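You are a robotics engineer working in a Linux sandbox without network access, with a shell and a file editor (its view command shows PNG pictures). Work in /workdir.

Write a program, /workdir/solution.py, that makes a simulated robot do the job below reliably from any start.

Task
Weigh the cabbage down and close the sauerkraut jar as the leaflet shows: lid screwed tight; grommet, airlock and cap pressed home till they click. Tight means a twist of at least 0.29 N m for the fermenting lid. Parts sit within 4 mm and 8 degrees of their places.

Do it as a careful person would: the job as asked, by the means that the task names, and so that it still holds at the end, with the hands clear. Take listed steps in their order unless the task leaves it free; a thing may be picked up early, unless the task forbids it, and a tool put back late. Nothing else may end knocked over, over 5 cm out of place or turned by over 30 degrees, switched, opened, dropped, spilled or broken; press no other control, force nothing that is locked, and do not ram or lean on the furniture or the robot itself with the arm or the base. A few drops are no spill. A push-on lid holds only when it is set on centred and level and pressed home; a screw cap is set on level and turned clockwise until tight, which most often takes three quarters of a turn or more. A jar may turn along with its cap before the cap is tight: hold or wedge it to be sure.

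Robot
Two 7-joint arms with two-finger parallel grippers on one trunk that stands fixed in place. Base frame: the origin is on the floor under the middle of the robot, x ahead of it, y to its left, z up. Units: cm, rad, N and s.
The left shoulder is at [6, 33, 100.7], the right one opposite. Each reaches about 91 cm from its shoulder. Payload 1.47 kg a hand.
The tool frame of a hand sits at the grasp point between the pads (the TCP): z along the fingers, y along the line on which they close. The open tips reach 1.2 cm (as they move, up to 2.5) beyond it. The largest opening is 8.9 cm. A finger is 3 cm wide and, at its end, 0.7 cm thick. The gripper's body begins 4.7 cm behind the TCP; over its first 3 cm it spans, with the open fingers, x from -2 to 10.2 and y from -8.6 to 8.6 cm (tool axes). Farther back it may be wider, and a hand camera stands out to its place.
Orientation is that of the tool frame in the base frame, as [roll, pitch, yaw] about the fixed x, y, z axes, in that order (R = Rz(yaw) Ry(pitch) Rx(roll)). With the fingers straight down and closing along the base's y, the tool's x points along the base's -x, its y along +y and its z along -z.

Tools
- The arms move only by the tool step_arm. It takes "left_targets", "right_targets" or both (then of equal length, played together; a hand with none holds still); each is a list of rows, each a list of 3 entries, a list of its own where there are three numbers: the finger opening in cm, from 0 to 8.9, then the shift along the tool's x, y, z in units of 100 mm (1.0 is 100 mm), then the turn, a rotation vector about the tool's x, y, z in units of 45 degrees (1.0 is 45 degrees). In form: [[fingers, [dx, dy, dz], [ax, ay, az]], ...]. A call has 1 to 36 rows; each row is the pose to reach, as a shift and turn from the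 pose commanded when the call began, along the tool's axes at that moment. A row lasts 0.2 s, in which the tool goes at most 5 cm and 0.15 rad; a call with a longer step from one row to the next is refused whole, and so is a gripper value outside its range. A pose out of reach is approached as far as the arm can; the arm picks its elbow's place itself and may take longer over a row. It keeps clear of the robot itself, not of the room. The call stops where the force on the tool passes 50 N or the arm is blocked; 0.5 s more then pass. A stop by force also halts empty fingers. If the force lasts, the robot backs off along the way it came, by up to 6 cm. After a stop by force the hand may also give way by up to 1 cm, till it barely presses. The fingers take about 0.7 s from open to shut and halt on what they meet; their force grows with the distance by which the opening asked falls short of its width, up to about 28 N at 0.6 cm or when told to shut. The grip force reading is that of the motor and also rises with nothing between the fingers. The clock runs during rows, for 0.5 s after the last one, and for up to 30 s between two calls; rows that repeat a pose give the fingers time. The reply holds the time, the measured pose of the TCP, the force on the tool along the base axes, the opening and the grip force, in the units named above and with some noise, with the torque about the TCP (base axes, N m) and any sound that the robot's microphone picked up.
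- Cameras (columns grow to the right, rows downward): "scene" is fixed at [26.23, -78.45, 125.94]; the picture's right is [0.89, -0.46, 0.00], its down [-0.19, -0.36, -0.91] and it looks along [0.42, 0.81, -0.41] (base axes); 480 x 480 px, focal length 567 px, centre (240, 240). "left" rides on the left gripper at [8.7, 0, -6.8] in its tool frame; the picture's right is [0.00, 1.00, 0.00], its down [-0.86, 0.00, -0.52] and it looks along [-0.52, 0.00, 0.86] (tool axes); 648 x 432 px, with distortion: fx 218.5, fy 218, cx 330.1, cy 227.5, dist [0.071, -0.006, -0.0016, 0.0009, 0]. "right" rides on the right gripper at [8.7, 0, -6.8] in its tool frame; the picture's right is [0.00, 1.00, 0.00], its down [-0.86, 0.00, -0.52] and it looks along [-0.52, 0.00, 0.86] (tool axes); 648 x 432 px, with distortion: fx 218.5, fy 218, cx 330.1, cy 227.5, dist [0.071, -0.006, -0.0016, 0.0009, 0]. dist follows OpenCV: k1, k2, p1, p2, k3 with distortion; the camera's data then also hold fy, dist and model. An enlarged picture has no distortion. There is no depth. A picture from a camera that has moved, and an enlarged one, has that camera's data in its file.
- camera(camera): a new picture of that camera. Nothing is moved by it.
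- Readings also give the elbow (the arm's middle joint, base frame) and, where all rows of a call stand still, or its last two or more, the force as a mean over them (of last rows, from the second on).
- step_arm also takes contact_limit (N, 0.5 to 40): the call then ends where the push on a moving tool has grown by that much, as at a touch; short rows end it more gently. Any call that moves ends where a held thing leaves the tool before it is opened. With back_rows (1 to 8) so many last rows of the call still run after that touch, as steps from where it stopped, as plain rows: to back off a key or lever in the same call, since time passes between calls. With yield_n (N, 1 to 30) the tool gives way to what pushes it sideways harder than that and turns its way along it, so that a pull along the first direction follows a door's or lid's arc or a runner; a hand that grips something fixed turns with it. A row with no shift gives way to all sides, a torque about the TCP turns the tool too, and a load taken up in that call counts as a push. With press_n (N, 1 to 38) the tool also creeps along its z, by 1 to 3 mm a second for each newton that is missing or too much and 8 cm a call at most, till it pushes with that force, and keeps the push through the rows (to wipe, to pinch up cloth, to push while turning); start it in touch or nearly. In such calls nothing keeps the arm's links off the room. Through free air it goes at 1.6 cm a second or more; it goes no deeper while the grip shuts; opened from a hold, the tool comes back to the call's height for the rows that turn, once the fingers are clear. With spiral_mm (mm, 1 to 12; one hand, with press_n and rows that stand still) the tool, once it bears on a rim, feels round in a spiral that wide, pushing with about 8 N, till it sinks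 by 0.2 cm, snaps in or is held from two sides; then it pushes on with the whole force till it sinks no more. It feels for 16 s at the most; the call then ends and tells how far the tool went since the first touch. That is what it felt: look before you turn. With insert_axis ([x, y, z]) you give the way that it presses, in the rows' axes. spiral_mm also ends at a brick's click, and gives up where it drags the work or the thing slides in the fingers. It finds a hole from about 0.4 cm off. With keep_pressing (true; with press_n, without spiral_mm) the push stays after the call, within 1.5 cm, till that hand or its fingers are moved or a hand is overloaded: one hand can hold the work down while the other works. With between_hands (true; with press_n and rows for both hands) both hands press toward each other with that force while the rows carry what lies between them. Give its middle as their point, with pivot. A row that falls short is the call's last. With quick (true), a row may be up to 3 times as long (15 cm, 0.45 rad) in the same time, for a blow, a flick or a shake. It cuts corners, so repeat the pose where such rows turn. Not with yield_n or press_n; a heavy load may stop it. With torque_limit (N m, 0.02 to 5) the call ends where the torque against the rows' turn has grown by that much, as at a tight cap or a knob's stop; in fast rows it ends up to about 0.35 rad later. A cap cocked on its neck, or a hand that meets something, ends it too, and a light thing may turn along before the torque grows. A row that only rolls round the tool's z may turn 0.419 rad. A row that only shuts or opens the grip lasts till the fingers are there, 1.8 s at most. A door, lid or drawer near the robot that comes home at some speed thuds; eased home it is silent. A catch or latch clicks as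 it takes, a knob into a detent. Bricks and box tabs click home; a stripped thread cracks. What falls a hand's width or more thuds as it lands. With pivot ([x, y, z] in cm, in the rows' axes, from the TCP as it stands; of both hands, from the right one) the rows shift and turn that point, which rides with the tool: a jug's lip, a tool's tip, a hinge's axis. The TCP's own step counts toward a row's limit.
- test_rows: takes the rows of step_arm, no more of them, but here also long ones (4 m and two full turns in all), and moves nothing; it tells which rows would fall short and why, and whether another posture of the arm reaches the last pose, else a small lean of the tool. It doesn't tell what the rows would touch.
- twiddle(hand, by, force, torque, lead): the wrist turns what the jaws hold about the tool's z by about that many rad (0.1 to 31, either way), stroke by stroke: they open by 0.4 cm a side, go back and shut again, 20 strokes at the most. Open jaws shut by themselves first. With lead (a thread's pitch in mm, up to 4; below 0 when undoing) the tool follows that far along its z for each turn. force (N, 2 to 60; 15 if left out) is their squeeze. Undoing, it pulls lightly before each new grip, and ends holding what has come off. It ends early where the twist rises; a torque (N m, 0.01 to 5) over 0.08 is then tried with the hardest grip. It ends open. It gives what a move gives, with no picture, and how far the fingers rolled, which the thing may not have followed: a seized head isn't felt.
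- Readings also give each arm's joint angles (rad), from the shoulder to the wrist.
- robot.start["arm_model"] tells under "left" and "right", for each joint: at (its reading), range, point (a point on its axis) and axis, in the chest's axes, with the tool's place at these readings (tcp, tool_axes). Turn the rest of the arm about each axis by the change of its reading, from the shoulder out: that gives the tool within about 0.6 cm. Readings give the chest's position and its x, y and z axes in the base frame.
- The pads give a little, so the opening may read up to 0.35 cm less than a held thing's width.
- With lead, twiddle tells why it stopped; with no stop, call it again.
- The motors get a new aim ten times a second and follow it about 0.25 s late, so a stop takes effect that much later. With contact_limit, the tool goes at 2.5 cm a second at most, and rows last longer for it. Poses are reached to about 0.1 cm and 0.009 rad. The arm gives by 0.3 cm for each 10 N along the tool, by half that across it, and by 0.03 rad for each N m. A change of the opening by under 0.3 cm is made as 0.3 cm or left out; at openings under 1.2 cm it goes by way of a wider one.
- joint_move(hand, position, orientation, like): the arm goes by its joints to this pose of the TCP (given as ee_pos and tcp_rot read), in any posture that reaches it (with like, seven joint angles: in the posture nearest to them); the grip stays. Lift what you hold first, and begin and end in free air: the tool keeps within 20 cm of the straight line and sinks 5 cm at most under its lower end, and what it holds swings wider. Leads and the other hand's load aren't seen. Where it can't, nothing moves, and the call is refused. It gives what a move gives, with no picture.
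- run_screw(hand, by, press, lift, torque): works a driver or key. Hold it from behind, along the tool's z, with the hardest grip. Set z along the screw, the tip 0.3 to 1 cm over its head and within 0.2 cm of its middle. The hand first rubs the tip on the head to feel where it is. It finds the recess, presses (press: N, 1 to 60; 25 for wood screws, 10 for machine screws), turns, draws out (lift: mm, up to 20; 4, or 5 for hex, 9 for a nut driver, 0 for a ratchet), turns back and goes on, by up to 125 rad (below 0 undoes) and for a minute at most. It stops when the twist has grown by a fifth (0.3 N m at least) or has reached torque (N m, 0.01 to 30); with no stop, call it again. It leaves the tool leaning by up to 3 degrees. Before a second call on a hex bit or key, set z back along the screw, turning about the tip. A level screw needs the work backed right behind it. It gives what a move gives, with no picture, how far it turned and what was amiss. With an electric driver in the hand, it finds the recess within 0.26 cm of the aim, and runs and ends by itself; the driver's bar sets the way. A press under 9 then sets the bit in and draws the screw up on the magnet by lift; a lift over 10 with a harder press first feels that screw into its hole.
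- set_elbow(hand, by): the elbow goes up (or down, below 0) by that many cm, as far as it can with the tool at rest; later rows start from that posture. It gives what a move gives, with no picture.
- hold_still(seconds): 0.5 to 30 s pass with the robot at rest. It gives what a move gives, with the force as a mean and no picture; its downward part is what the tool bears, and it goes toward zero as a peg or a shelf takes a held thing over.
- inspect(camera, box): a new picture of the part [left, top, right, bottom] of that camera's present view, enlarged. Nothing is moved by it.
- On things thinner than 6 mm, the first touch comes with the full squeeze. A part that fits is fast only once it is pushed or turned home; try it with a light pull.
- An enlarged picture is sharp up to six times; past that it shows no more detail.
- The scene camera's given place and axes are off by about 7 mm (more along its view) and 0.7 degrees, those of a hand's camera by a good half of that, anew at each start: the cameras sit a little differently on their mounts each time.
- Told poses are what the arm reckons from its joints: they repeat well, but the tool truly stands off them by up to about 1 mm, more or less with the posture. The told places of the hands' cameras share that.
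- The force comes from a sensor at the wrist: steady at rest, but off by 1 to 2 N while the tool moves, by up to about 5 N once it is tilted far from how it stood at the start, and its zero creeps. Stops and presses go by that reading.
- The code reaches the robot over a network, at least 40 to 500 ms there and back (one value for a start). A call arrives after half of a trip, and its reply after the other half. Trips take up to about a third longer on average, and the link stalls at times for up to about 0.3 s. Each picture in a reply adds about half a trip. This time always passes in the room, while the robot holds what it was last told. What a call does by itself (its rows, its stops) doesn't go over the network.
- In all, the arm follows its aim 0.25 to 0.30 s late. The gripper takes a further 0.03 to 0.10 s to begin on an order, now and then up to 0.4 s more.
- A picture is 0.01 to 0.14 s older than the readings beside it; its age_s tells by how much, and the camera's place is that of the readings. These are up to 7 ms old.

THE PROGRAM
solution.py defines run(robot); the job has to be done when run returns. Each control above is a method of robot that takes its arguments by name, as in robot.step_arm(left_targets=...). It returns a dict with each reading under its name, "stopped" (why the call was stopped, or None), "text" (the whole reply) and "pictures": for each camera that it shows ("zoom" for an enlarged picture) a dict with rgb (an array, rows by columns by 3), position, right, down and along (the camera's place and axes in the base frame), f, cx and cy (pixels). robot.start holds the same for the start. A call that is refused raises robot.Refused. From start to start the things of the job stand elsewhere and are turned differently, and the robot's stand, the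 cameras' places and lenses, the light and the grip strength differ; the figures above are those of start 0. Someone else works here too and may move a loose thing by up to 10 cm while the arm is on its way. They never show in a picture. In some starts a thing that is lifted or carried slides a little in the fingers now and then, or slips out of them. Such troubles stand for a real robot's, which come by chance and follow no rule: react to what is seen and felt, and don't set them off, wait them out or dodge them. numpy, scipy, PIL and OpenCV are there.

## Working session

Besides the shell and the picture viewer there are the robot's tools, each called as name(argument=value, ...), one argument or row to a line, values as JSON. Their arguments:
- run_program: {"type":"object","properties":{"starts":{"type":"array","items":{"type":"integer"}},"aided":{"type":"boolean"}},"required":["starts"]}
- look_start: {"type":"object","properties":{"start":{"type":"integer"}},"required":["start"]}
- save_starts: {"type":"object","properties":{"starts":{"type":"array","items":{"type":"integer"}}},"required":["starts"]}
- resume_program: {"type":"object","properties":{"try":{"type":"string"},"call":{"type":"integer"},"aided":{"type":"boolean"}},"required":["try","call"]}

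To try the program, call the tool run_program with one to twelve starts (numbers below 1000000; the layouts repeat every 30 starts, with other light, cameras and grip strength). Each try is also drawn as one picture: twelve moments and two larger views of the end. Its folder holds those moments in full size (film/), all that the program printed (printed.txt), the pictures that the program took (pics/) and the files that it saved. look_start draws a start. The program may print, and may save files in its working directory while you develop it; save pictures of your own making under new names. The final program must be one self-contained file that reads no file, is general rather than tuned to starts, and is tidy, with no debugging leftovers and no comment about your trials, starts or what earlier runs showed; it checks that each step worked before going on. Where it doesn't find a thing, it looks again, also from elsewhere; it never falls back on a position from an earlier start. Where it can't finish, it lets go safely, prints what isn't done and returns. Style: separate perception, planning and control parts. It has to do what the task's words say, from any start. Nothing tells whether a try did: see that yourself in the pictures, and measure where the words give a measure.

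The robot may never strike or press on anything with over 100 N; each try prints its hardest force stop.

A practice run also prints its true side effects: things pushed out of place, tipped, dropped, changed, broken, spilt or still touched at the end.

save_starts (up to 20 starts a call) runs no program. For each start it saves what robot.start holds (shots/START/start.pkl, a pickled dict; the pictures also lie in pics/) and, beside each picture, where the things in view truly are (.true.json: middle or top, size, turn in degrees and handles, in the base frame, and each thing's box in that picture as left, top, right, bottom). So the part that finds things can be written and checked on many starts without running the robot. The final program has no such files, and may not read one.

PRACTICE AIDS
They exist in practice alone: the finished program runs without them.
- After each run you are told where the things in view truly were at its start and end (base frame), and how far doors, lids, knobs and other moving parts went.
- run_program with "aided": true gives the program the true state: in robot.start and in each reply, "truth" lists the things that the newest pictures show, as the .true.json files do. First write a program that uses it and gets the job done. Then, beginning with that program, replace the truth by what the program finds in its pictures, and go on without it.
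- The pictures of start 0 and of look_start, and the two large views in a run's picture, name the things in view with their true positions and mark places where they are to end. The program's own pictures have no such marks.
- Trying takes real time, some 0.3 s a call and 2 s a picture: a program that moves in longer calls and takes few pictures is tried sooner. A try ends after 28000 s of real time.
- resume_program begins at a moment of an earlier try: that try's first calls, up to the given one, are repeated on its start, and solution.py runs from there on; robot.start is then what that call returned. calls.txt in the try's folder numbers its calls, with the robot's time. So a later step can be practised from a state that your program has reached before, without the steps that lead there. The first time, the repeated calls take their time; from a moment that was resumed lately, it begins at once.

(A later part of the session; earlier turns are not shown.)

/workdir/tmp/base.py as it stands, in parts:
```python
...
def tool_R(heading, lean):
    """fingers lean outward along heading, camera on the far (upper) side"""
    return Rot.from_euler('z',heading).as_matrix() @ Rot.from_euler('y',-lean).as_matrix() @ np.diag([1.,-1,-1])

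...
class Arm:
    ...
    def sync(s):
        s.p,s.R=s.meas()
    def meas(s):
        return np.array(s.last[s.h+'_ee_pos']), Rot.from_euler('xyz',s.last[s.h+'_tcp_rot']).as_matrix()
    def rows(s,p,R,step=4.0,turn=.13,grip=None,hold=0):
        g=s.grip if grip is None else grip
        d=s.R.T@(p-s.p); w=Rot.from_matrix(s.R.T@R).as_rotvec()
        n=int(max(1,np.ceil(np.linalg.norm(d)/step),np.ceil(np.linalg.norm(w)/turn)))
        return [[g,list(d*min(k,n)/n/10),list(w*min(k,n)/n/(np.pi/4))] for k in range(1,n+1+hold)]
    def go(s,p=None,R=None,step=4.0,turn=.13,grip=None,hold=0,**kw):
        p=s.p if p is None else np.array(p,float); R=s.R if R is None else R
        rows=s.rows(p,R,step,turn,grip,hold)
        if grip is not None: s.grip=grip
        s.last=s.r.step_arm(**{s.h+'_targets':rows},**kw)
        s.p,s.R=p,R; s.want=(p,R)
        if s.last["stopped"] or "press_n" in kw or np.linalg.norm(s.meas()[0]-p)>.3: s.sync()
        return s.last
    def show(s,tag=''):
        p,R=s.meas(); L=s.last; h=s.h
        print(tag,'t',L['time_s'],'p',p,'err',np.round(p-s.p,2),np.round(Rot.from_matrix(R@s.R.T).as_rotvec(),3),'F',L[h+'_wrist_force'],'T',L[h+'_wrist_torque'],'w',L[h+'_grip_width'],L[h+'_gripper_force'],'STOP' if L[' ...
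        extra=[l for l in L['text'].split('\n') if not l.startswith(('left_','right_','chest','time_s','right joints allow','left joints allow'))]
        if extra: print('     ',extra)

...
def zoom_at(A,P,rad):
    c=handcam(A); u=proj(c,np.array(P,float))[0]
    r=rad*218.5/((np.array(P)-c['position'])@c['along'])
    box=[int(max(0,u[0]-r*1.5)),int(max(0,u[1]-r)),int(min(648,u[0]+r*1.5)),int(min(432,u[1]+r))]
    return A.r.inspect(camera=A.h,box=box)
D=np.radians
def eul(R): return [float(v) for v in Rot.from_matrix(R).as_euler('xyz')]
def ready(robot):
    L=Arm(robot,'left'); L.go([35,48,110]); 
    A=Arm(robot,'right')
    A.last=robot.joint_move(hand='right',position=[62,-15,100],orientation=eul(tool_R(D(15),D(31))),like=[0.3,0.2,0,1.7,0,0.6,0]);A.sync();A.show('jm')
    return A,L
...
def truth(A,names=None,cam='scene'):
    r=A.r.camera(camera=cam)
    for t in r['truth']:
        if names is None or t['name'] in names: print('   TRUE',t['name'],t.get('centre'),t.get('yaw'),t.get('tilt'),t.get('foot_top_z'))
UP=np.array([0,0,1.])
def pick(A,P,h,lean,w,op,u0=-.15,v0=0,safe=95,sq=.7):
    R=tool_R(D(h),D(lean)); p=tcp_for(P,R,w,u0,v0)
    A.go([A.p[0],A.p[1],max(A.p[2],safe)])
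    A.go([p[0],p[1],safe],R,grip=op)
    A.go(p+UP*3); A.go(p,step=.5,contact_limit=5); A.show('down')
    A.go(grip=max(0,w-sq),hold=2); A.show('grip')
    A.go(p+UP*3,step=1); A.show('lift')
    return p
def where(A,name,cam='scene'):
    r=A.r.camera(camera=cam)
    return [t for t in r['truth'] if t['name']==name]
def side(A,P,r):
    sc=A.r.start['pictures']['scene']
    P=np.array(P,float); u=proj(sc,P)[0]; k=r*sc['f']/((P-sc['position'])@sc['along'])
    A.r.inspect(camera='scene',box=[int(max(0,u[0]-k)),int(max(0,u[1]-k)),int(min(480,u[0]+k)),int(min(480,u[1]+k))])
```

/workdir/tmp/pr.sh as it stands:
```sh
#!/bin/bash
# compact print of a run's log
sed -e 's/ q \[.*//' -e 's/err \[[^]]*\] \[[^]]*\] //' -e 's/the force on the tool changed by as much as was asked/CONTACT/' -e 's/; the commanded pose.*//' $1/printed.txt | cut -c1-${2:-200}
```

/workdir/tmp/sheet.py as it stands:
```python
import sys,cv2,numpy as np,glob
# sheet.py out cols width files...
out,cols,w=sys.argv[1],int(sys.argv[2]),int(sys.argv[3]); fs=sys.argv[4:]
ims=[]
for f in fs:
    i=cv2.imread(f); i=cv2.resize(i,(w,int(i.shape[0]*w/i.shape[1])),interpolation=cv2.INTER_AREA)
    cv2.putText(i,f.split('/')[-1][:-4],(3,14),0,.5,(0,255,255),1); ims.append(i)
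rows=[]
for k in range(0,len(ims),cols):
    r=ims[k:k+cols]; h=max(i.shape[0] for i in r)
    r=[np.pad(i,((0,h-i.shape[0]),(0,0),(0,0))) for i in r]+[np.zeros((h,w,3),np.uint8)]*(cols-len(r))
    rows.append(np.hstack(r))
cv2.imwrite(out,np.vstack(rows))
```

View /workdir/tmp/a.png

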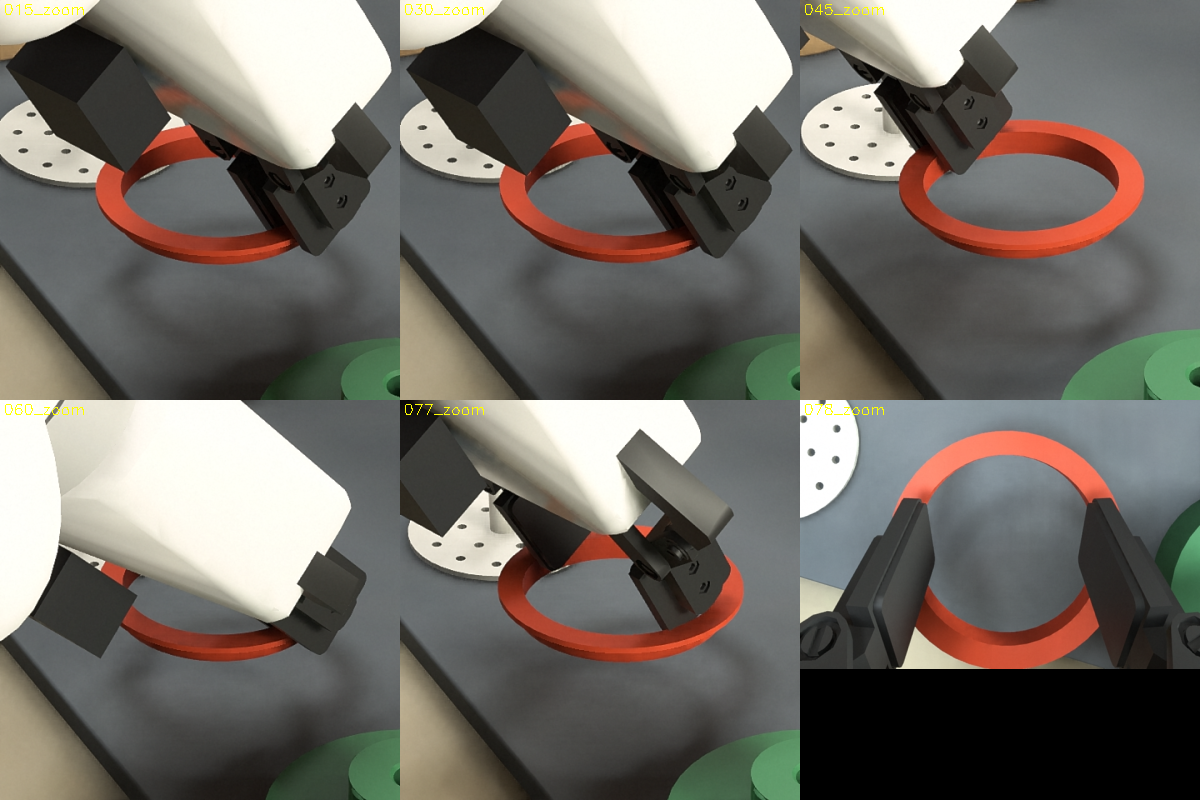

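```bash
cd /workdir; cat >> tmp/base.py <<'EOF'
def pickn(A,name,dz,h,lean,w,op,safe=90,**kw):
    for k in range(4):
        t=where(A,name)[0]; P=np.array(t['centre']); 
        A.go([A.p[0],A.p[1],max(A.p[2],safe)]); A.go([P[0],P[1],safe],tool_R(D(h),D(lean)),grip=op)
        A.go([P[0],P[1],t['foot_top_z'][1]+5])
        t=where(A,name,'right')[0]; P=np.array(t['centre']); P[2]=t['foot_top_z'][0]+dz
        pick(A,P,h,lean,w,op,safe=A.p[2],**kw)
        if A.last['right_gripper_force']>5 and A.last['right_grip_width']>w-.4 and not A.last['stopped']: 
            t=where(A,name,'right')[0]; print('  held',t)
            return np.array([*t['centre'][:2],t['foot_top_z'][0]])-A.meas()[0]
def Rz(a): return Rot.from_euler('z',a).as_matrix()
def arc(A,C,ang,dz=0,dstep=.06,**kw):
    n=int(np.ceil(abs(ang)/dstep)); rows=[]
    for k in range(1,n+1):
        Q=Rz(ang*k/n); p=C+Q@(A.p-C)+UP*dz*k/n; R=Q@A.R
        rows.append([A.grip,list(A.R.T@(p-A.p)/10),list(Rot.from_matrix(A.R.T@R).as_rotvec()/(np.pi/4))])
    A.last=A.r.step_arm(right_targets=rows,**kw); A.p,A.R=p,R
    if A.last['stopped'] or 'press_n' in kw or np.linalg.norm(A.meas()[0]-p)>.3: A.sync()
def head(A): y=A.R[:,1]; u=np.cross(UP,y); return np.degrees(np.arctan2(u[1],u[0]))
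EOF
cat tmp/base.py > solution.py; cat >> solution.py <<'EOF'

J=np.array([81.5,-9,0])
def run(robot):
    A,L=ready(robot)
    off=pickn(A,'sealing ring',.2,17,31,.85,2.5,v0=-3.8,u0=-.3)
    A.go([A.p[0],A.p[1],93]); p=J+UP*87.6-off
    A.go(p+UP*1.5); A.show('over jar'); robot.camera(camera='right')
    A.go(p-UP*1.5,step=.15,contact_limit=2); A.show('in')
    truth(A,['sealing ring']); side(A,J+UP*87,6)
    A.go(grip=1.4,hold=2); A.show('open'); A.go(p+UP*4); truth(A,['sealing ring'])
    A.go([77.5,-10.2,93],grip=6)
    zoom_at(A,J+UP*87.6,5.5); side(A,J+UP*87,6)
    off=pickn(A,'fermenting lid',1.85,50,31,4.1,6.5,safe=94)
    zoom_at(A,A.p+off+UP*2,6)
    A.go([A.p[0],A.p[1],96]); p=J+UP*87.6-off
    A.go(p+UP*1.2); A.show('over jar'); 
    A.go(p-UP*2,step=.15,contact_limit=4); A.show('on'); truth(A,['fermenting lid']); side(A,J+UP*87,6)
    A.go(A.p-UP*.15); A.show('press')
    for k in range(8):
        for j in range(2):
            arc(A,J,D(-35),torque_limit=.4); A.show(f'turn {k} h={head(A):.0f}')
            if A.last['stopped']: break
        truth(A,['fermenting lid','sauerkraut jar'])
        if A.last['stopped']: break
        A.go(grip=5.5,hold=1); A.go(A.p+UP*.1); arc(A,J,D(70),dstep=.13); A.go(A.p-UP*.1); A.go(grip=3.4,hold=1); A.show('regrip'); A.go(A.p-UP*.15); A.show('press')
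    side(A,J+UP*87,6)
EOF
```

```text
(no output)
```

run_program(
  starts=[0],
  aided=true,
)

```text
start 0: the program ran to its end; ended at 164 s after 123 calls; force stops 0; side effects: w jar lid is still touched; picture: runs/012_start0/film.png
truly, at the start (base frame, cm): press disc middle [62.5, 3.5, 76.7], turned -90.0 degrees; half weight middle [62.5, 12.4, 76.5], turned -90.0 degrees; half weight middle [73.0, 12.4, 76.5], turned -90.0 degrees; sealing ring middle [62.5, -7.6, 75.4], turned -90.0 degrees; float bell middle [60.0, -29.0, 76.5], turned -90.0 degrees; fermenting lid middle [62.5, -19.8, 76.6], turned -90.0 degrees; rubber grommet middle [74.0, -25.0, 77.4], turned -90.0 degrees; airlock cup middle [74.0, -30.8, 78.9], turned -90.0 degrees; dust cap middle [66.5, -31.2, 75.6], turned -90.0 degrees
truly, at the end (base frame, cm): press disc middle [62.5, 3.5, 76.7], turned -90.0 degrees; half weight middle [62.5, 12.4, 76.5], turned -90.0 degrees; half weight middle [73.0, 12.4, 76.5], turned -90.0 degrees; sealing ring middle [81.5, -9.1, 87.3], turned -92.0 degrees; float bell middle [60.0, -29.0, 76.5], turned -90.0 degrees; fermenting lid middle [81.5, -9.0, 88.0], turned 105.0 degrees; rubber grommet middle [74.0, -25.0, 77.4], turned -90.0 degrees; airlock cup middle [74.0, -30.8, 78.9], turned -90.0 degrees; dust cap middle [66.5, -31.2, 75.6], turned -90.0 degrees; sauerkraut jar middle [81.5, -9.0, 81.3], turned -93.0 degrees; slate slab middle [73.5, -9.0, 75.7], turned -90.0 degrees; airlock leaflet middle [103.0, -1.0, 87.3], turned -88.0 degrees
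 -0.2, 2.2] T [-0.01, -0.02, 0.02] w 4.06 26.8  q [0.126, 0.951, 0.216, 0.96, 0.201, 0.815, -0.768]
turn 5 h=15 t 132.2 p [81.33 -9.11 91.51] err [0.09 0.1  0.08] [ 0.003 -0.006  0.   ] F [2.1, 1.7, 1.5] T [-0.21, -0.22, 0.02] w 4.06 27.0  q [0.4, 0.85, -0.138, 1.164, 0.117, 0.586, -0.005]
turn 5 h=-20 t 135.0 p [81.21 -9.05 91.51] err [ 0.04 -0.03  0.08] [ 0.002 -0.006 -0.002] F [3.4, 1.1, 2.2] T [-0.15, -0.14, -0.01] w 4.06 27.0  q [0.616, 1.016, -0.476, 0.906, 0.037, 0.864, 0.766]
   TRUE fermenting lid [81.4, -9.1, 88.1] -145.0 0 [86.5, 89.8]
   TRUE sauerkraut jar [81.4, -9.1, 81.3] -93.0 0 [75.0, 87.7]
regrip t 142.6 p [81.38 -9.21 91.31] err [-0.03  0.11 -0.12] [ 0.004 -0.003  0.001] F [-0.9, -0.1, -0.1] T [-0.01, -0.08, 0.01] w 3.97 21.5  q [0.113, 0.951, 0.239, 0.972, 0.183, 0.798, -0.766]
press t 143.6 p [81.38 -9.21 91.31] err [-0.03  0.11  0.03] [ 0.004 -0.003  0.001] F [-0.8, -0.1, 1.4] T [0.01, -0.07, -0.01] w 3.97 21.6  q [0.113, 0.951, 0.239, 0.972, 0.183, 0.798, -0.766]
turn 6 h=15 t 146.4 p [81.31 -9.11 91.28] err [0.07 0.1  0.  ] [ 0.001 -0.005  0.004] F [2.5, 1.3, 1.5] T [-0.03, 0.01, 0.04] w 3.97 21.8  q [0.387, 0.852, -0.12, 1.166, 0.099, 0.583, -0.002]
turn 6 h=-20 t 149.4 p [81.25 -9.01 91.28] err [0.08 0.01 0.  ] [ 0.001 -0.006  0.001] F [3.3, 0.9, 0.9] T [-0.14, -0.22, 0.0] w 3.97 21.7  q [0.613, 1.016, -0.466, 0.909, 0.023, 0.857, 0.771]
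   TRUE fermenting lid [81.4, -9.1, 88.1] 145.0 0 [86.4, 89.7]
   TRUE sauerkraut jar [81.4, -9.1, 81.3] -93.0 0 [75.0, 87.7]
regrip t 157.4 p [81.4  -9.19 91.2 ] err [-0.01  0.13 -0.08] [0.005 0.003 0.006] F [1.4, 2.4, -0.2] T [-0.06, -0.05, -0.02] w 4.06 26.8  q [0.105, 0.963, 0.257, 0.955, 0.168, 0.812, -0.759]
press t 158.2 p [81.41 -9.18 91.19] err [0.   0.14 0.06] [0.005 0.003 0.006] F [-0.2, 1.2, 1.0] T [-0.03, 0.0, 0.0] w 4.06 27.3  q [0.105, 0.965, 0.255, 0.953, 0.166, 0.813, -0.757]
turn 7 h=15 t 161.1 p [81.31 -9.13 91.17] err [0.07 0.08 0.04] [ 0.006 -0.004  0.006] F [3.6, 1.5, 0.3] T [0.2, -0.14, 0.03] w 4.06 27.1  q [0.375, 0.85, -0.101, 1.169, 0.086, 0.578, 0.003]
turn 7 h=0 t 163.3 p [81.16 -9.07 91.14] err [0. 0. 0.] [0. 0. 0.] F [0.4, 0.5, 1.1] T [-0.02, -0.06, -0.14] w 3.97 24.6 STOP q [0.51, 0.885, -0.278, 1.127, 0.038, 0.635, 0.358]
      ['stopped in row 6 (right hand): the torque grew by the amount asked; the commanded pose is now the measured one']
   TRUE fermenting lid [81.5, -9.0, 88.0] 105.0 0 [86.4, 89.6]
   TRUE sauerkraut jar [81.5, -9.0, 81.3] -93.0 0 [75.0, 87.6]
```

```bash
cd /workdir; tmp/pr.sh runs/012_start0 | grep -v 'TRUE sauer' | head -46; python3 tmp/sheet.py tmp/a.png 3 480 runs/012_start0/pics/*zoom.png
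```

```text
jm t 6.2 p [ 61.99 -15.02 100.04] F [-0.7, 0.3, -0.4] T [-0.06, -0.1, -0.05] w 8.9 0.0 
down t 15.9 p [61.07 -4.14 78.1 ] F [-0.3, 0.3, 0.0] T [-0.06, -0.04, -0.03] w 2.5 0.0 
grip t 17.3 p [61.08 -4.14 78.1 ] F [-0.4, 0.5, -0.2] T [-0.07, -0.08, -0.04] w 0.93 28.2 
lift t 18.5 p [61.06 -4.09 81.15] F [-0.3, 0.2, -0.6] T [-0.03, -0.08, -0.03] w 0.93 28.3 
  held {'name': 'sealing ring', 'centre': [62.4, -7.6, 78.5], 'size': [8.5, 8.5, 0.9], 'yaw': -91.0, 'tilt': 1, 'foot_top_z': [78.0, 79.0]}
over jar t 21.6 p [80.16 -5.5  92.15] F [-0.2, 0.2, -1.0] T [-0.02, -0.09, -0.03] w 0.93 27.8 
in t 25.0 p [80.16 -5.48 90.44] F [-0.4, 0.0, -0.3] T [-0.01, -0.07, -0.02] w 0.93 28.1 STOP
      ["stopped in row 14 (right hand): CONTACT
   TRUE sealing ring [81.5, -9.0, 87.8] -91.0 1 [87.3, 88.3]
open t 26.6 p [80.14 -5.46 90.41] F [-0.4, 0.1, -0.2] T [-0.03, -0.06, -0.02] w 1.41 0.0 
   TRUE sealing ring [81.5, -9.0, 87.3] -91.0 0 [86.9, 87.8]
down t 37.8 p [ 64.74 -19.11  79.71] F [-0.5, -0.1, -0.2] T [-0.01, -0.09, -0.02] w 6.43 0.1 
grip t 39.3 p [ 64.74 -19.11  79.71] F [-0.4, 0.0, -0.3] T [-0.01, -0.07, -0.01] w 3.36 0.0 
lift t 40.5 p [ 64.77 -19.05  82.65] F [-0.2, -0.5, -0.8] T [0.08, -0.06, 0.01] w 3.36 0.1 
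down t 48.5 p [ 69.07 -17.19  79.63] F [0.0, -0.1, -0.5] T [0.02, -0.04, 0.02] w 6.43 0.0 
grip t 50.1 p [ 69.07 -17.2   79.65] F [-0.1, 0.0, -0.3] T [-0.01, -0.03, 0.01] w 4.03 27.3 
lift t 51.4 p [ 69.   -17.2   82.75] F [-0.2, 0.1, -1.4] T [0.03, -0.09, 0.0] w 4.03 27.0 
  held {'name': 'fermenting lid', 'centre': [69.1, -17.0, 79.7], 'size': [9.4, 9.4, 3.2], 'yaw': -91.0, 'tilt': 0, 'foot_top_z': [78.1, 81.3]}
over jar t 55.3 p [81.38 -9.31 93.5 ] F [-0.4, 0.1, -1.0] T [-0.01, -0.09, -0.02] w 4.03 27.6 
on t 58.2 p [81.41 -9.32 92.33] F [-0.3, -0.3, -0.6] T [0.02, -0.06, 0.01] w 4.03 26.9 STOP
      ["stopped in row 12 (right hand): CONTACT
   TRUE fermenting lid [81.5, -9.2, 89.3] -90.0 3 [87.3, 91.2]
press t 60.0 p [81.45 -9.22 92.2 ] F [-0.3, 0.1, -0.6] T [-0.03, -0.06, -0.02] w 4.03 27.6 
turn 0 h=15 t 62.8 p [81.29 -9.17 92.22] F [-0.1, 0.0, -1.0] T [0.0, -0.04, 0.0] w 4.03 27.4 
turn 0 h=-20 t 65.6 p [81.2  -8.87 92.16] F [-0.4, 0.5, -0.9] T [-0.08, -0.08, -0.04] w 4.03 27.2 
   TRUE fermenting lid [81.4, -8.9, 89.1] -160.0 3 [87.1, 91.0]
regrip t 73.0 p [81.33 -9.21 92.15] F [-1.3, -0.2, -0.3] T [0.02, -0.08, 0.02] w 4.06 26.7 
press t 73.8 p [81.36 -9.21 92.15] F [-3.2, -0.3, 1.1] T [0.01, -0.02, -0.01] w 4.06 27.2 
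turn 1 h=15 t 76.6 p [81.33 -9.15 92.09] F [2.1, 0.8, 1.2] T [-0.05, -0.05, 0.03] w 4.06 27.0 
turn 1 h=-20 t 79.4 p [81.24 -9.06 92.1 ] F [2.0, -0.6, 1.2] T [-0.09, -0.12, 0.0] w 4.06 27.2 
   TRUE fermenting lid [81.4, -9.1, 88.5] 135.0 1 [86.8, 90.1]
regrip t 87.1 p [81.4  -9.24 91.96] F [0.0, -0.1, -0.1] T [-0.02, 0.0, 0.02] w 4.06 26.9 
press t 88.0 p [81.4  -9.24 91.96] F [-0.2, 0.2, 1.3] T [-0.05, 0.0, 0.01] w 4.06 27.4 
turn 2 h=15 t 90.8 p [81.34 -9.16 91.95] F [3.0, 0.6, 1.4] T [0.17, -0.06, 0.01] w 4.06 26.9 
turn 2 h=-20 t 93.6 p [81.2  -9.06 91.92] F [2.6, -0.3, 2.3] T [0.0, -0.06, 0.02] w 4.06 27.8 
   TRUE fermenting lid [81.4, -9.1, 88.4] 65.0 0 [86.7, 90.0]
regrip t 101.0 p [81.39 -9.18 91.84] F [-0.8, 0.2, -0.2] T [-0.02, -0.09, -0.01] w 3.97 22.3 
press t 101.8 p [81.39 -9.18 91.84] F [-1.1, 0.1, 2.3] T [-0.05, -0.03, -0.01] w 3.97 21.9 
turn 3 h=15 t 104.5 p [81.32 -9.16 91.82] F [2.9, 0.1, 1.6] T [-0.04, 0.03, 0.04] w 3.97 21.8 
turn 3 h=-20 t 107.3 p [81.26 -9.07 91.78] F [3.3, -0.7, 2.0] T [-0.06, -0.06, 0.02] w 3.97 21.5 
   TRUE fermenting lid [81.4, -9.1, 88.3] -5.0 0 [86.7, 89.9]
regrip t 114.8 p [81.37 -9.2  91.67] F [-1.7, 0.0, -0.2] T [-0.02, -0.04, 0.02] w 4.06 27.6 
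press t 115.6 p [81.36 -9.2  91.67] F [-1.2, -0.1, 0.8] T [0.0, -0.03, 0.03] w 4.06 26.5 
turn 4 h=15 t 118.4 p [81.34 -9.15 91.63] F [2.5, 0.9, 1.7] T [0.02, 0.0, 0.03] w 4.06 26.8 
turn 4 h=-20 t 121.2 p [81.25 -9.06 91.61] F [3.0, -0.1, 1.2] T [-0.11, -0.1, 0.01] w 4.06 27.8 
   TRUE fermenting lid [81.4, -9.1, 88.2] -75.0 0 [86.6, 89.9]
```

View /workdir/tmp/a.png

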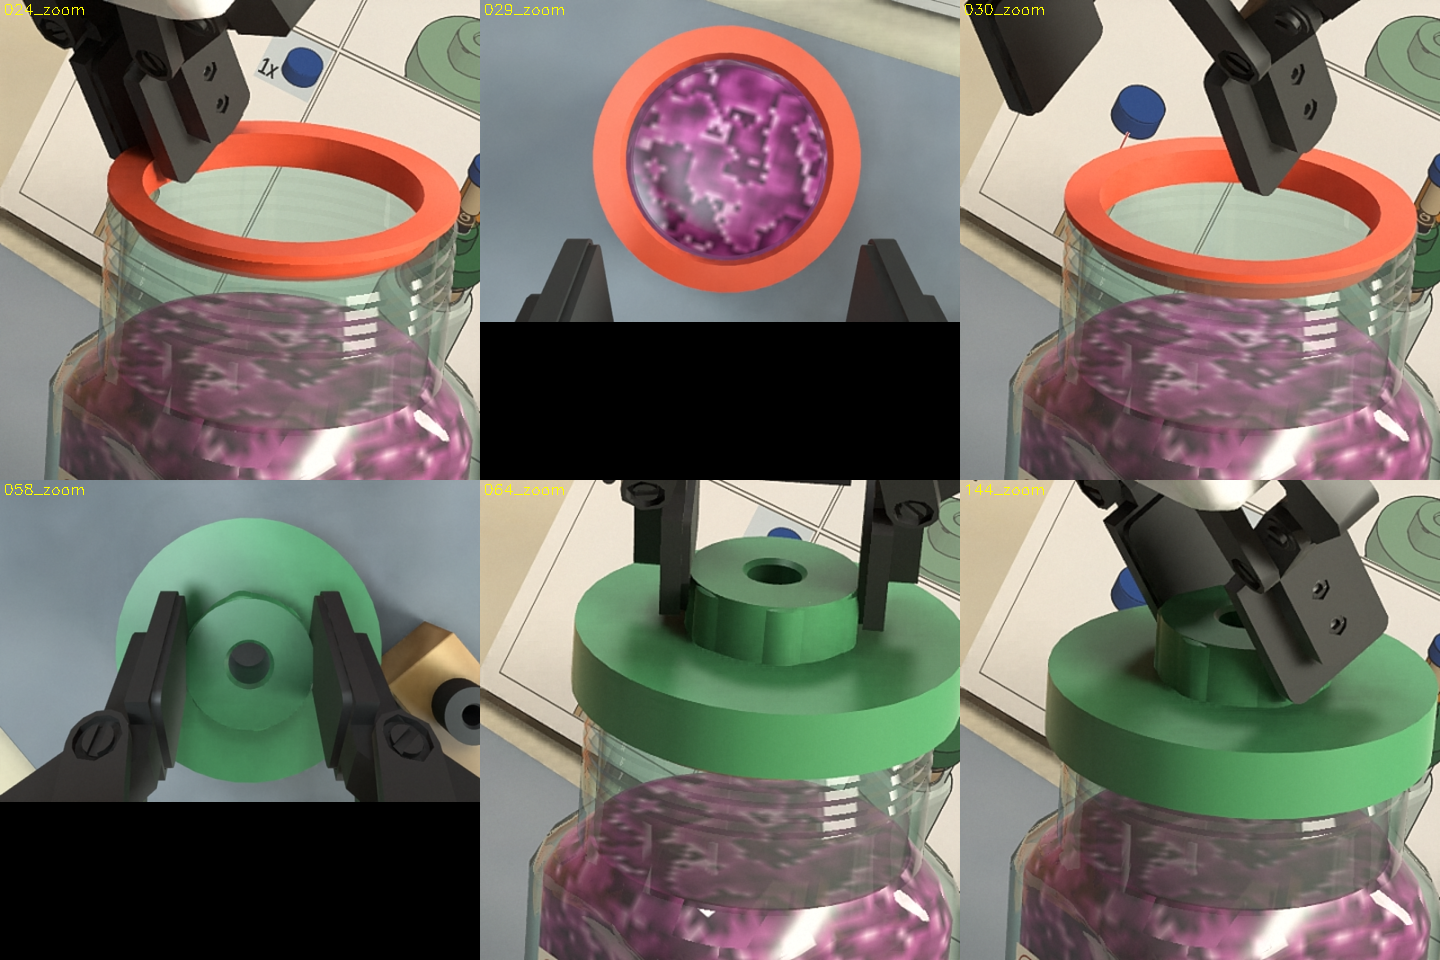

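```bash
cd /workdir
tail -4 runs/012_start0/calls.txt; cat tmp/base.py > solution.py; cat >> solution.py <<'EOF'

J=np.array([81.5,-9,0])
def run(robot):
    A=Arm(robot,'right'); A.grip=3.4
    A.go(hold=3); A.show('rest')
    for k in range(10):
        arc(A,J,D(-1)); A.go(hold=3); A.show(f'extra {k} h={head(A):.1f} meas {np.degrees(eul(A.meas()[1])[2]):.1f}')
        truth(A,['fermenting lid','sauerkraut jar'],'right')
        if A.last['right_wrist_torque'][2]>.55: break
    A.go(grip=6,hold=2); A.go(A.p+UP*4); A.go([77.5,-10.2,93],tool_R(D(17),D(31))); zoom_at(A,J+UP*89.6,5.5)
    # grommet
    off=pickn(A,'rubber grommet',.95,17,31,2.3,3.6,safe=94)
    zoom_at(A,A.p+off+UP*1.9,3); side(A,A.p+off+UP*1,3)
    A.go([A.p[0],A.p[1],96]); p=J+UP*89.6-off
    A.go(p+UP*1.); A.show('over'); zoom_at(A,A.p+off+UP*1.9,3)
    A.go(p-UP*1.2,step=.1,contact_limit=3); A.show('touch'); truth(A,['rubber grommet'],'right')
    for k in range(9):
        A.go(A.p-UP*.15,hold=2); A.show('push'); truth(A,['rubber grommet'],'right')
        if 'click' in A.last['text'] or A.last['right_wrist_force'][2]>30: break
    side(A,J+UP*89,4)
EOF
```

```text
120 161.1 s step_arm
121 163.3 s step_arm
122 163.4 s camera
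123 163.5 s inspect
```

resume_program(
  try="012_start0",
  call=121,
  aided=true,
)

```text
start 0: the program crashed; ended at 223 s after 58 calls; force stops 0; side effects: none; picture: runs/013_start0/film.png
truly, at the start (base frame, cm): press disc middle [62.5, 3.5, 76.7], turned -90.0 degrees; half weight middle [62.5, 12.4, 76.5], turned -90.0 degrees; half weight middle [73.0, 12.4, 76.5], turned -90.0 degrees; sealing ring middle [62.5, -7.6, 75.4], turned -90.0 degrees; float bell middle [60.0, -29.0, 76.5], turned -90.0 degrees; fermenting lid middle [62.5, -19.8, 76.6], turned -90.0 degrees; rubber grommet middle [74.0, -25.0, 77.4], turned -90.0 degrees; airlock cup middle [74.0, -30.8, 78.9], turned -90.0 degrees; dust cap middle [66.5, -31.2, 75.6], turned -90.0 degrees
truly, at the end (base frame, cm): press disc middle [62.5, 3.5, 76.7], turned -90.0 degrees; half weight middle [62.5, 12.4, 76.5], turned -90.0 degrees; half weight middle [73.0, 12.4, 76.5], turned -90.0 degrees; sealing ring middle [81.5, -9.1, 87.3], turned -93.0 degrees; float bell middle [60.0, -29.0, 76.5], turned -90.0 degrees; fermenting lid middle [81.5, -9.0, 88.0], turned 104.0 degrees; rubber grommet middle [77.3, -22.3, 75.9], turned 134.0 degrees; airlock cup middle [74.0, -30.9, 78.9], turned -90.0 degrees; dust cap middle [66.5, -31.2, 75.6], turned -90.0 degrees; sauerkraut jar middle [81.5, -9.0, 81.3], turned -94.0 degrees; slate slab middle [73.5, -9.0, 75.7], turned -90.0 degrees; airlock leaflet middle [103.0, -1.0, 87.3], turned -88.0 degrees
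.05] [-0.     0.     0.002] F [-0.7, -0.3, 1.7] T [-0.08, -0.07, -0.03] w 1.79 5.4  q [0.037, 0.661, 0.098, 1.808, 0.283, 0.148, -0.469]
lift t 188.8 p [ 73.67 -25.1   83.44] err [-0.14 -0.04 -0.01] [-0.     0.     0.002] F [-0.3, 0.3, -0.5] T [-0.06, -0.06, -0.03] w 1.79 4.7  q [0.045, 0.606, 0.084, 1.822, 0.276, 0.194, -0.454]
down t 197.2 p [ 77.   -22.38  79.  ] err [-0.11 -0.02  0.05] [-0.001 -0.     0.002] F [-0.3, 0.3, 0.0] T [-0.05, -0.04, -0.02] w 3.55 0.1  q [0.103, 0.798, 0.059, 1.634, 0.229, 0.182, -0.38]
grip t 198.6 p [ 77.   -22.37  79.01] err [-0.11 -0.01  0.06] [-0.001 -0.     0.002] F [-0.3, 0.3, -0.3] T [-0.06, -0.05, -0.03] w 1.57 0.1  q [0.103, 0.798, 0.061, 1.634, 0.229, 0.182, -0.38]
lift t 199.8 p [ 77.01 -22.44  81.93] err [-0.1  -0.08 -0.02] [-0.002  0.002  0.002] F [-0.5, 0.6, -0.4] T [-0.09, -0.07, -0.05] w 1.57 0.0  q [0.11, 0.737, 0.045, 1.644, 0.222, 0.234, -0.365]
down t 208.7 p [ 77.   -22.42  79.01] err [-0.11 -0.06  0.06] [-0.001 -0.     0.001] F [-0.7, 0.3, 0.0] T [-0.07, -0.08, -0.04] w 3.55 0.1  q [0.094, 0.798, 0.068, 1.635, 0.211, 0.18, -0.368]
grip t 210.1 p [ 76.99 -22.42  79.01] err [-0.12 -0.06  0.06] [-0.001 -0.     0.001] F [-0.3, 0.4, 0.0] T [-0.08, -0.04, -0.04] w 1.57 0.1  q [0.094, 0.798, 0.068, 1.635, 0.211, 0.18, -0.368]
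lift t 211.3 p [ 76.94 -22.38  81.89] err [-0.17 -0.02 -0.06] [-0.002  0.002  0.   ] F [0.0, 0.2, -0.6] T [-0.04, -0.03, -0.01] w 1.57 0.0  q [0.103, 0.737, 0.054, 1.646, 0.206, 0.232, -0.353]
down t 219.9 p [ 77.02 -22.41  79.01] err [-0.09 -0.05  0.06] [-0.001 -0.     0.002] F [-0.6, 0.0, 0.4] T [-0.03, -0.04, -0.01] w 3.55 0.0  q [0.103, 0.798, 0.059, 1.634, 0.232, 0.18, -0.382]
grip t 221.3 p [ 76.98 -22.4   78.97] err [-0.13 -0.04  0.02] [-0.001 -0.     0.   ] F [-0.2, -0.1, 0.1] T [-0.01, -0.01, 0.0] w 1.57 0.1  q [0.103, 0.798, 0.061, 1.635, 0.232, 0.18, -0.382]
lift t 222.7 p [ 77.01 -22.47  81.98] err [-0.1  -0.11  0.03] [-0.001 -0.     0.   ] F [-0.1, 0.2, -0.6] T [-0.04, -0.04, -0.02] w 1.57 0.1  q [0.11, 0.737, 0.045, 1.644, 0.225, 0.232, -0.368]
Traceback (most recent call last):
  File "solution.py", line 141, in run
    zoom_at(A,A.p+off+UP*1.9,3); side(A,A.p+off+UP*1,3)
              ~~~^~~~
TypeError: unsupported operand type(s) for +: 'float' and 'NoneType'
```

```bash
cd /workdir; tmp/pr.sh runs/013_start0 | grep -v 'TRUE sauer' | head -24; cat runs/013_start0/calls.txt | sed -n '1,3p;22,45p' | tr '\n' ';'; ls runs/013_start0/pics | grep png | tr '\n' ' '; python3 tmp/sheet.py tmp/a.png 3 540 $(ls runs/013_start0/pics/*.png | tail -11 | head -6)
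```

```text
rest t 164.7 p [81.17 -9.06 91.16] F [-0.1, 0.6, 0.0] T [-0.03, -0.07, -0.16] w 3.97 24.9 
extra 0 h=-0.7 meas -0.2 t 166.9 p [81.17 -9.06 91.16] F [-0.2, -0.4, -0.5] T [-0.02, -0.05, 0.17] w 3.97 24.9 
   TRUE fermenting lid [81.5, -9.0, 88.0] 105.0 0 [86.4, 89.6]
extra 1 h=-1.7 meas -0.9 t 169.2 p [81.19 -9.06 91.16] F [0.2, -0.8, -0.5] T [-0.04, 0.0, 0.47] w 3.97 24.4 
   TRUE fermenting lid [81.5, -9.0, 88.0] 104.0 0 [86.4, 89.6]
extra 2 h=-2.7 meas -1.5 t 171.5 p [81.19 -9.05 91.16] F [-0.4, -1.3, -0.2] T [-0.02, -0.03, 0.56] w 3.97 25.1 
   TRUE fermenting lid [81.5, -9.0, 88.0] 104.0 0 [86.4, 89.6]
down t 186.0 p [ 73.97 -25.03  81.01] F [-0.4, 0.2, 0.4] T [-0.04, -0.03, -0.01] w 3.58 0.1 STOP
      ["stopped in row 6 (right hand): CONTACT
grip t 187.6 p [ 73.89 -25.12  81.06] F [-0.7, -0.3, 1.7] T [-0.08, -0.07, -0.03] w 1.79 5.4 
lift t 188.8 p [ 73.67 -25.1   83.44] F [-0.3, 0.3, -0.5] T [-0.06, -0.06, -0.03] w 1.79 4.7 
down t 197.2 p [ 77.   -22.38  79.  ] F [-0.3, 0.3, 0.0] T [-0.05, -0.04, -0.02] w 3.55 0.1 
grip t 198.6 p [ 77.   -22.37  79.01] F [-0.3, 0.3, -0.3] T [-0.06, -0.05, -0.03] w 1.57 0.1 
lift t 199.8 p [ 77.01 -22.44  81.93] F [-0.5, 0.6, -0.4] T [-0.09, -0.07, -0.05] w 1.57 0.0 
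down t 208.7 p [ 77.   -22.42  79.01] F [-0.7, 0.3, 0.0] T [-0.07, -0.08, -0.04] w 3.55 0.1 
grip t 210.1 p [ 76.99 -22.42  79.01] F [-0.3, 0.4, 0.0] T [-0.08, -0.04, -0.04] w 1.57 0.1 
lift t 211.3 p [ 76.94 -22.38  81.89] F [0.0, 0.2, -0.6] T [-0.04, -0.03, -0.01] w 1.57 0.0 
down t 219.9 p [ 77.02 -22.41  79.01] F [-0.6, 0.0, 0.4] T [-0.03, -0.04, -0.01] w 3.55 0.0 
grip t 221.3 p [ 76.98 -22.4   78.97] F [-0.2, -0.1, 0.1] T [-0.01, -0.01, 0.0] w 1.57 0.1 
lift t 222.7 p [ 77.01 -22.47  81.98] F [-0.1, 0.2, -0.6] T [-0.04, -0.04, -0.02] w 1.57 0.1 
Traceback (most recent call last):
1 2.6 s step_arm;2 6.2 s joint_move;3 6.3 s camera;22 27.8 s step_arm;23 27.9 s camera;24 29.4 s step_arm;25 29.5 s inspect;26 29.6 s inspect;27 29.7 s camera;28 30.5 s step_arm;29 32.3 s step_arm;30 33.5 s step_arm;31 33.5 s camera;32 34.4 s step_arm;33 35.1 s step_arm;34 36.0 s step_arm;35 37.8 s step_arm;36 39.3 s step_arm;37 40.5 s step_arm;38 40.6 s camera;39 42.0 s step_arm;40 43.0 s step_arm;41 44.2 s step_arm;42 44.2 s camera;43 45.1 s step_arm;44 45.9 s step_arm;45 46.6 s step_arm;149_right.png 152_right.png 156_right.png 160_zoom.png 161_scene.png 165_right.png 173_scene.png 177_right.png 185_scene.png 189_right.png 197_scene.png 201_right.png 
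```

View /workdir/tmp/a.png

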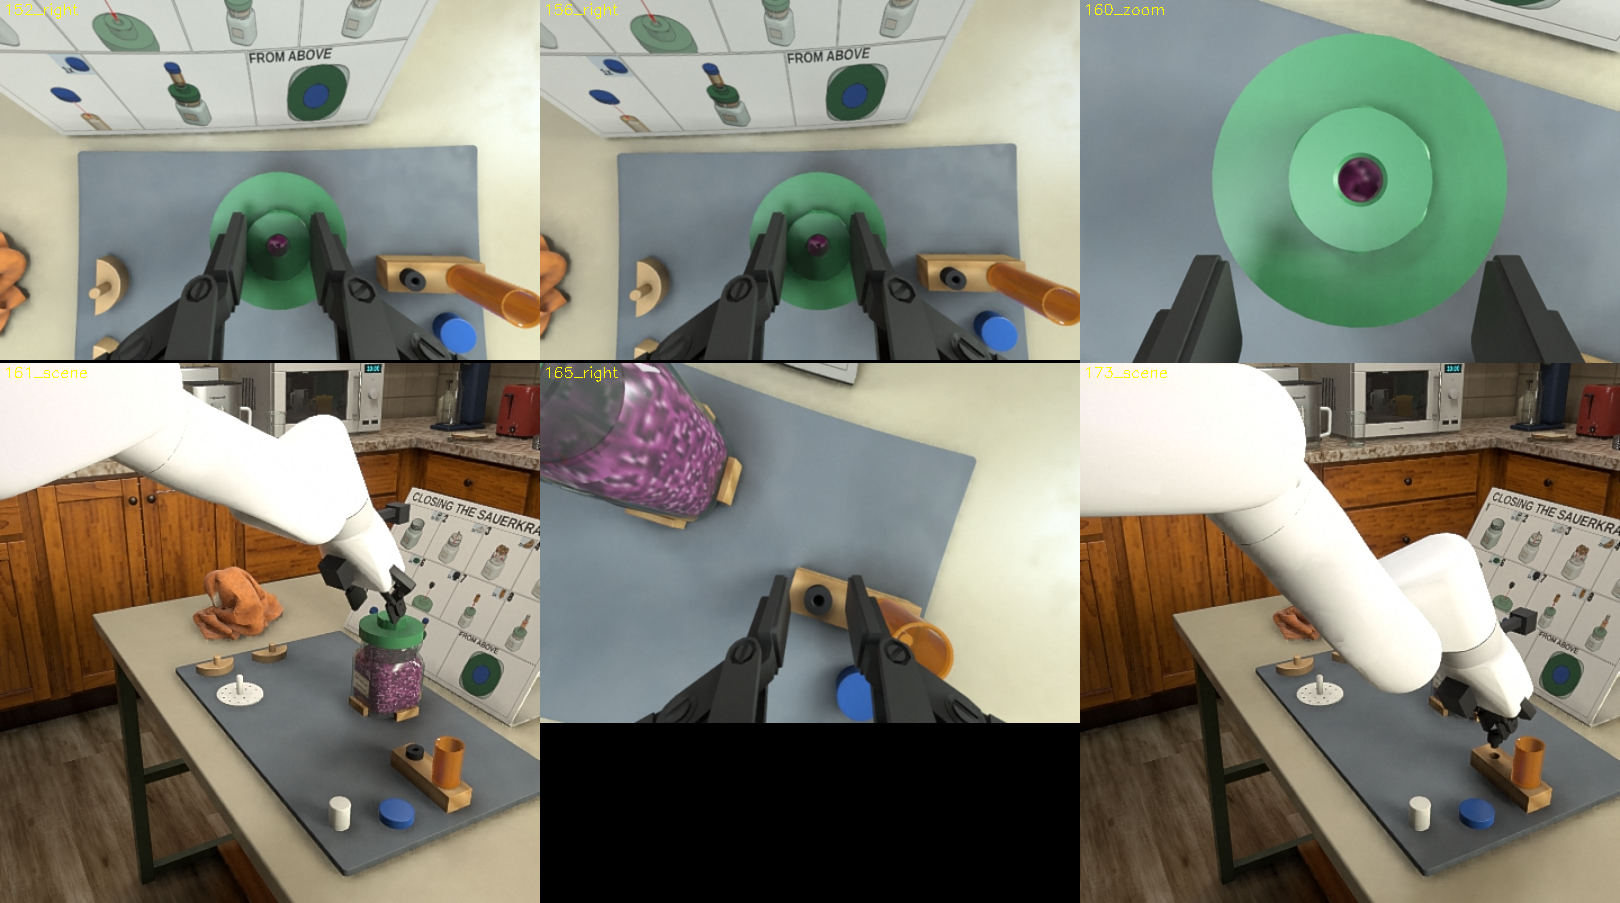

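```bash
cd /workdir
sed -i "s/if A.last\['right_gripper_force'\]>5 and A.last\['right_grip_width'\]>w-.4 and not A.last\['stopped'\]:/if A.last['right_gripper_force']>2 and A.last['right_grip_width']>w*.5 and not A.last['stopped']:/" tmp/base.py
grep -n step_arm runs/013_start0/calls.txt | sed -n '/ 16[4-9]\.\| 17[0-9]\./p' | tr '\n' ';'
cat tmp/base.py > solution.py; cat >> solution.py <<'EOF'

J=np.array([81.5,-9,0])
def snd(A): return [l for l in A.last['text'].split('\n') if 'sound' in l or 'click' in l]
def run(robot):
    A=Arm(robot,'right'); A.grip=3.4
    print([k for k in A.last])
    for k in range(2):
        arc(A,J,D(-1)); A.go(hold=3); A.show(f'extra {k}')
    A.go(grip=6,hold=2); A.go(A.p+UP*4); A.go([77.5,-10.2,93],tool_R(D(17),D(31)))
    # grommet
    off=pickn(A,'rubber grommet',.95,-20,31,2.3,3.4,safe=94,sq=.5)
    zoom_at(A,A.p+off+UP*1.9,3); 
    for g in [1.5,1.2]:
        A.go(grip=g,hold=3); A.show(f'g{g}'); zoom_at(A,A.p+off+UP*1.9,3); 
    A.go([A.p[0],A.p[1],96]); A.go(R=tool_R(D(0),D(31)))
    t=where(A,'rubber grommet','right')[0]; off=np.array([*t['centre'][:2],t['foot_top_z'][0]])-A.meas()[0]; print(t)
    p=J+UP*89.6-off
    A.go(p+UP*1.); A.show('over'); side(A,J+UP*90.5,4)
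    A.go(p-UP*1.2,step=.1,contact_limit=3); A.show('touch'); truth(A,['rubber grommet'],'right')
    for k in range(9):
        A.go(A.p-UP*.15,hold=2); A.show('push'); truth(A,['rubber grommet'],'right')
        if 'click' in A.last['text'] or A.last['right_wrist_force'][2]>30: break
    side(A,J+UP*90,4)
    A.go(grip=3.4,hold=2); A.go(A.p+UP*3); truth(A,['rubber grommet'],'right'); side(A,J+UP*90,4)
EOF
```

```text
122:122 164.7 s step_arm;123:123 165.5 s step_arm;124:124 166.9 s step_arm;126:126 167.8 s step_arm;127:127 169.2 s step_arm;129:129 170.1 s step_arm;130:130 171.5 s step_arm;132:132 173.0 s step_arm;133:133 174.6 s step_arm;134:134 176.6 s step_arm;137:137 177.8 s step_arm;138:138 179.3 s step_arm;
```

resume_program(
  try="012_start0",
  call=121,
  aided=true,
)

```text
start 0: the program crashed; ended at 193 s after 28 calls; force stops 0; side effects: w grommet is still touched; picture: runs/014_start0/film.png
truly, at the start (base frame, cm): press disc middle [62.5, 3.5, 76.7], turned -90.0 degrees; half weight middle [62.5, 12.4, 76.5], turned -90.0 degrees; half weight middle [73.0, 12.4, 76.5], turned -90.0 degrees; sealing ring middle [62.5, -7.6, 75.4], turned -90.0 degrees; float bell middle [60.0, -29.0, 76.5], turned -90.0 degrees; fermenting lid middle [62.5, -19.8, 76.6], turned -90.0 degrees; rubber grommet middle [74.0, -25.0, 77.4], turned -90.0 degrees; airlock cup middle [74.0, -30.8, 78.9], turned -90.0 degrees; dust cap middle [66.5, -31.2, 75.6], turned -90.0 degrees
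truly, at the end (base frame, cm): press disc middle [62.5, 3.5, 76.7], turned -90.0 degrees; half weight middle [62.5, 12.4, 76.5], turned -90.0 degrees; half weight middle [73.0, 12.4, 76.5], turned -90.0 degrees; float bell middle [60.0, -29.0, 76.5], turned -90.0 degrees; fermenting lid middle [81.5, -9.0, 88.0], turned 104.0 degrees; rubber grommet middle [81.6, -8.9, 91.6], turned -68.0 degrees; airlock cup middle [74.0, -30.8, 78.9], turned -90.0 degrees; dust cap middle [66.5, -31.2, 75.6], turned -90.0 degrees; sauerkraut jar middle [81.5, -9.0, 81.3], turned -94.0 degrees; slate slab middle [73.5, -9.0, 75.7], turned -90.0 degrees; airlock leaflet middle [103.0, -1.0, 87.3], turned -88.0 degrees
_elbow', "right joints allow a turn about the tool's z of", 'chest position', 'chest axes', 'stopped in row 6 (right hand)', 'truth', 'pictures', 'arm_model']
extra 0 t 165.5 p [81.17 -9.07 91.16] err [ 0.   -0.02  0.  ] [0.    0.001 0.012] F [0.1, -0.2, -0.1] T [-0.04, -0.03, 0.16] w 3.97 25.4  q [0.511, 0.885, -0.281, 1.126, 0.037, 0.639, 0.367]
extra 1 t 167.7 p [81.19 -9.06 91.16] err [ 0.02 -0.01  0.  ] [0.    0.002 0.017] F [0.3, -0.4, -0.2] T [0.03, -0.17, 0.41] w 3.97 24.8  q [0.517, 0.89, -0.288, 1.119, 0.035, 0.646, 0.38]
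down t 181.1 p [ 73.86 -24.97  80.44] err [ 0.05 -0.04 -0.01] [-0.003  0.001  0.005] F [0.3, 0.2, 0.2] T [-0.02, 0.07, -0.04] w 3.39 0.0  q [0.546, 0.742, -0.447, 1.763, -0.042, 0.236, 0.658]
grip t 182.5 p [ 73.87 -24.98  80.49] err [ 0.06 -0.05  0.04] [-0.003  0.001  0.005] F [0.3, 0.2, 0.9] T [-0.03, 0.03, -0.04] w 1.92 3.0  q [0.546, 0.74, -0.447, 1.763, -0.042, 0.236, 0.658]
lift t 183.7 p [ 73.87 -24.97  83.43] err [ 0.06 -0.04 -0.02] [-0.003  0.001  0.005] F [0.1, 0.1, -0.4] T [-0.01, 0.01, -0.02] w 1.92 2.5  q [0.559, 0.681, -0.459, 1.765, -0.052, 0.291, 0.646]
  held {'name': 'rubber grommet', 'centre': [74.0, -25.0, 80.4], 'size': [2.3, 2.3, 1.9], 'yaw': -89.0, 'tilt': 0, 'foot_top_z': [79.5, 81.4]}
g1.5 t 186.0 p [ 73.86 -24.96  83.39] err [ 0.05 -0.03 -0.06] [-0.003  0.001  0.005] F [0.1, 0.1, -0.2] T [-0.03, 0.03, -0.02] w 1.63 6.8  q [0.559, 0.681, -0.459, 1.765, -0.052, 0.291, 0.646]
g1.2 t 187.7 p [ 73.86 -24.96  83.39] err [ 0.05 -0.03 -0.06] [-0.003  0.001  0.005] F [0.1, 0.2, -0.1] T [-0.03, 0.04, -0.03] w 1.47 12.3  q [0.559, 0.681, -0.459, 1.765, -0.052, 0.291, 0.646]
{'name': 'rubber grommet', 'centre': [74.1, -24.9, 92.9], 'size': [2.3, 2.3, 1.9], 'yaw': -68.0, 'tilt': 1, 'foot_top_z': [91.9, 93.9]}
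over t 192.7 p [81.42 -8.95 94.71] err [0.06 0.06 0.  ] [-0.001  0.004  0.001] F [0.1, 0.0, -0.3] T [-0.01, 0.01, 0.0] w 2.08 27.8  q [0.494, 0.874, -0.265, 1.035, 0.019, 0.742, 0.361]
Traceback (most recent call last):
  File "solution.py", line 146, in run
    A.go(p+UP*1.); A.show('over'); side(A,J+UP*90.5,4)
                                   ~~~~^^^^^^^^^^^^^^^
  File "solution.py", line 107, in side
    sc=A.r.start['pictures']['scene']
       ~~~~~~~~~~~~~~~~~~~~~^^^^^^^^^
KeyError: 'scene'
```

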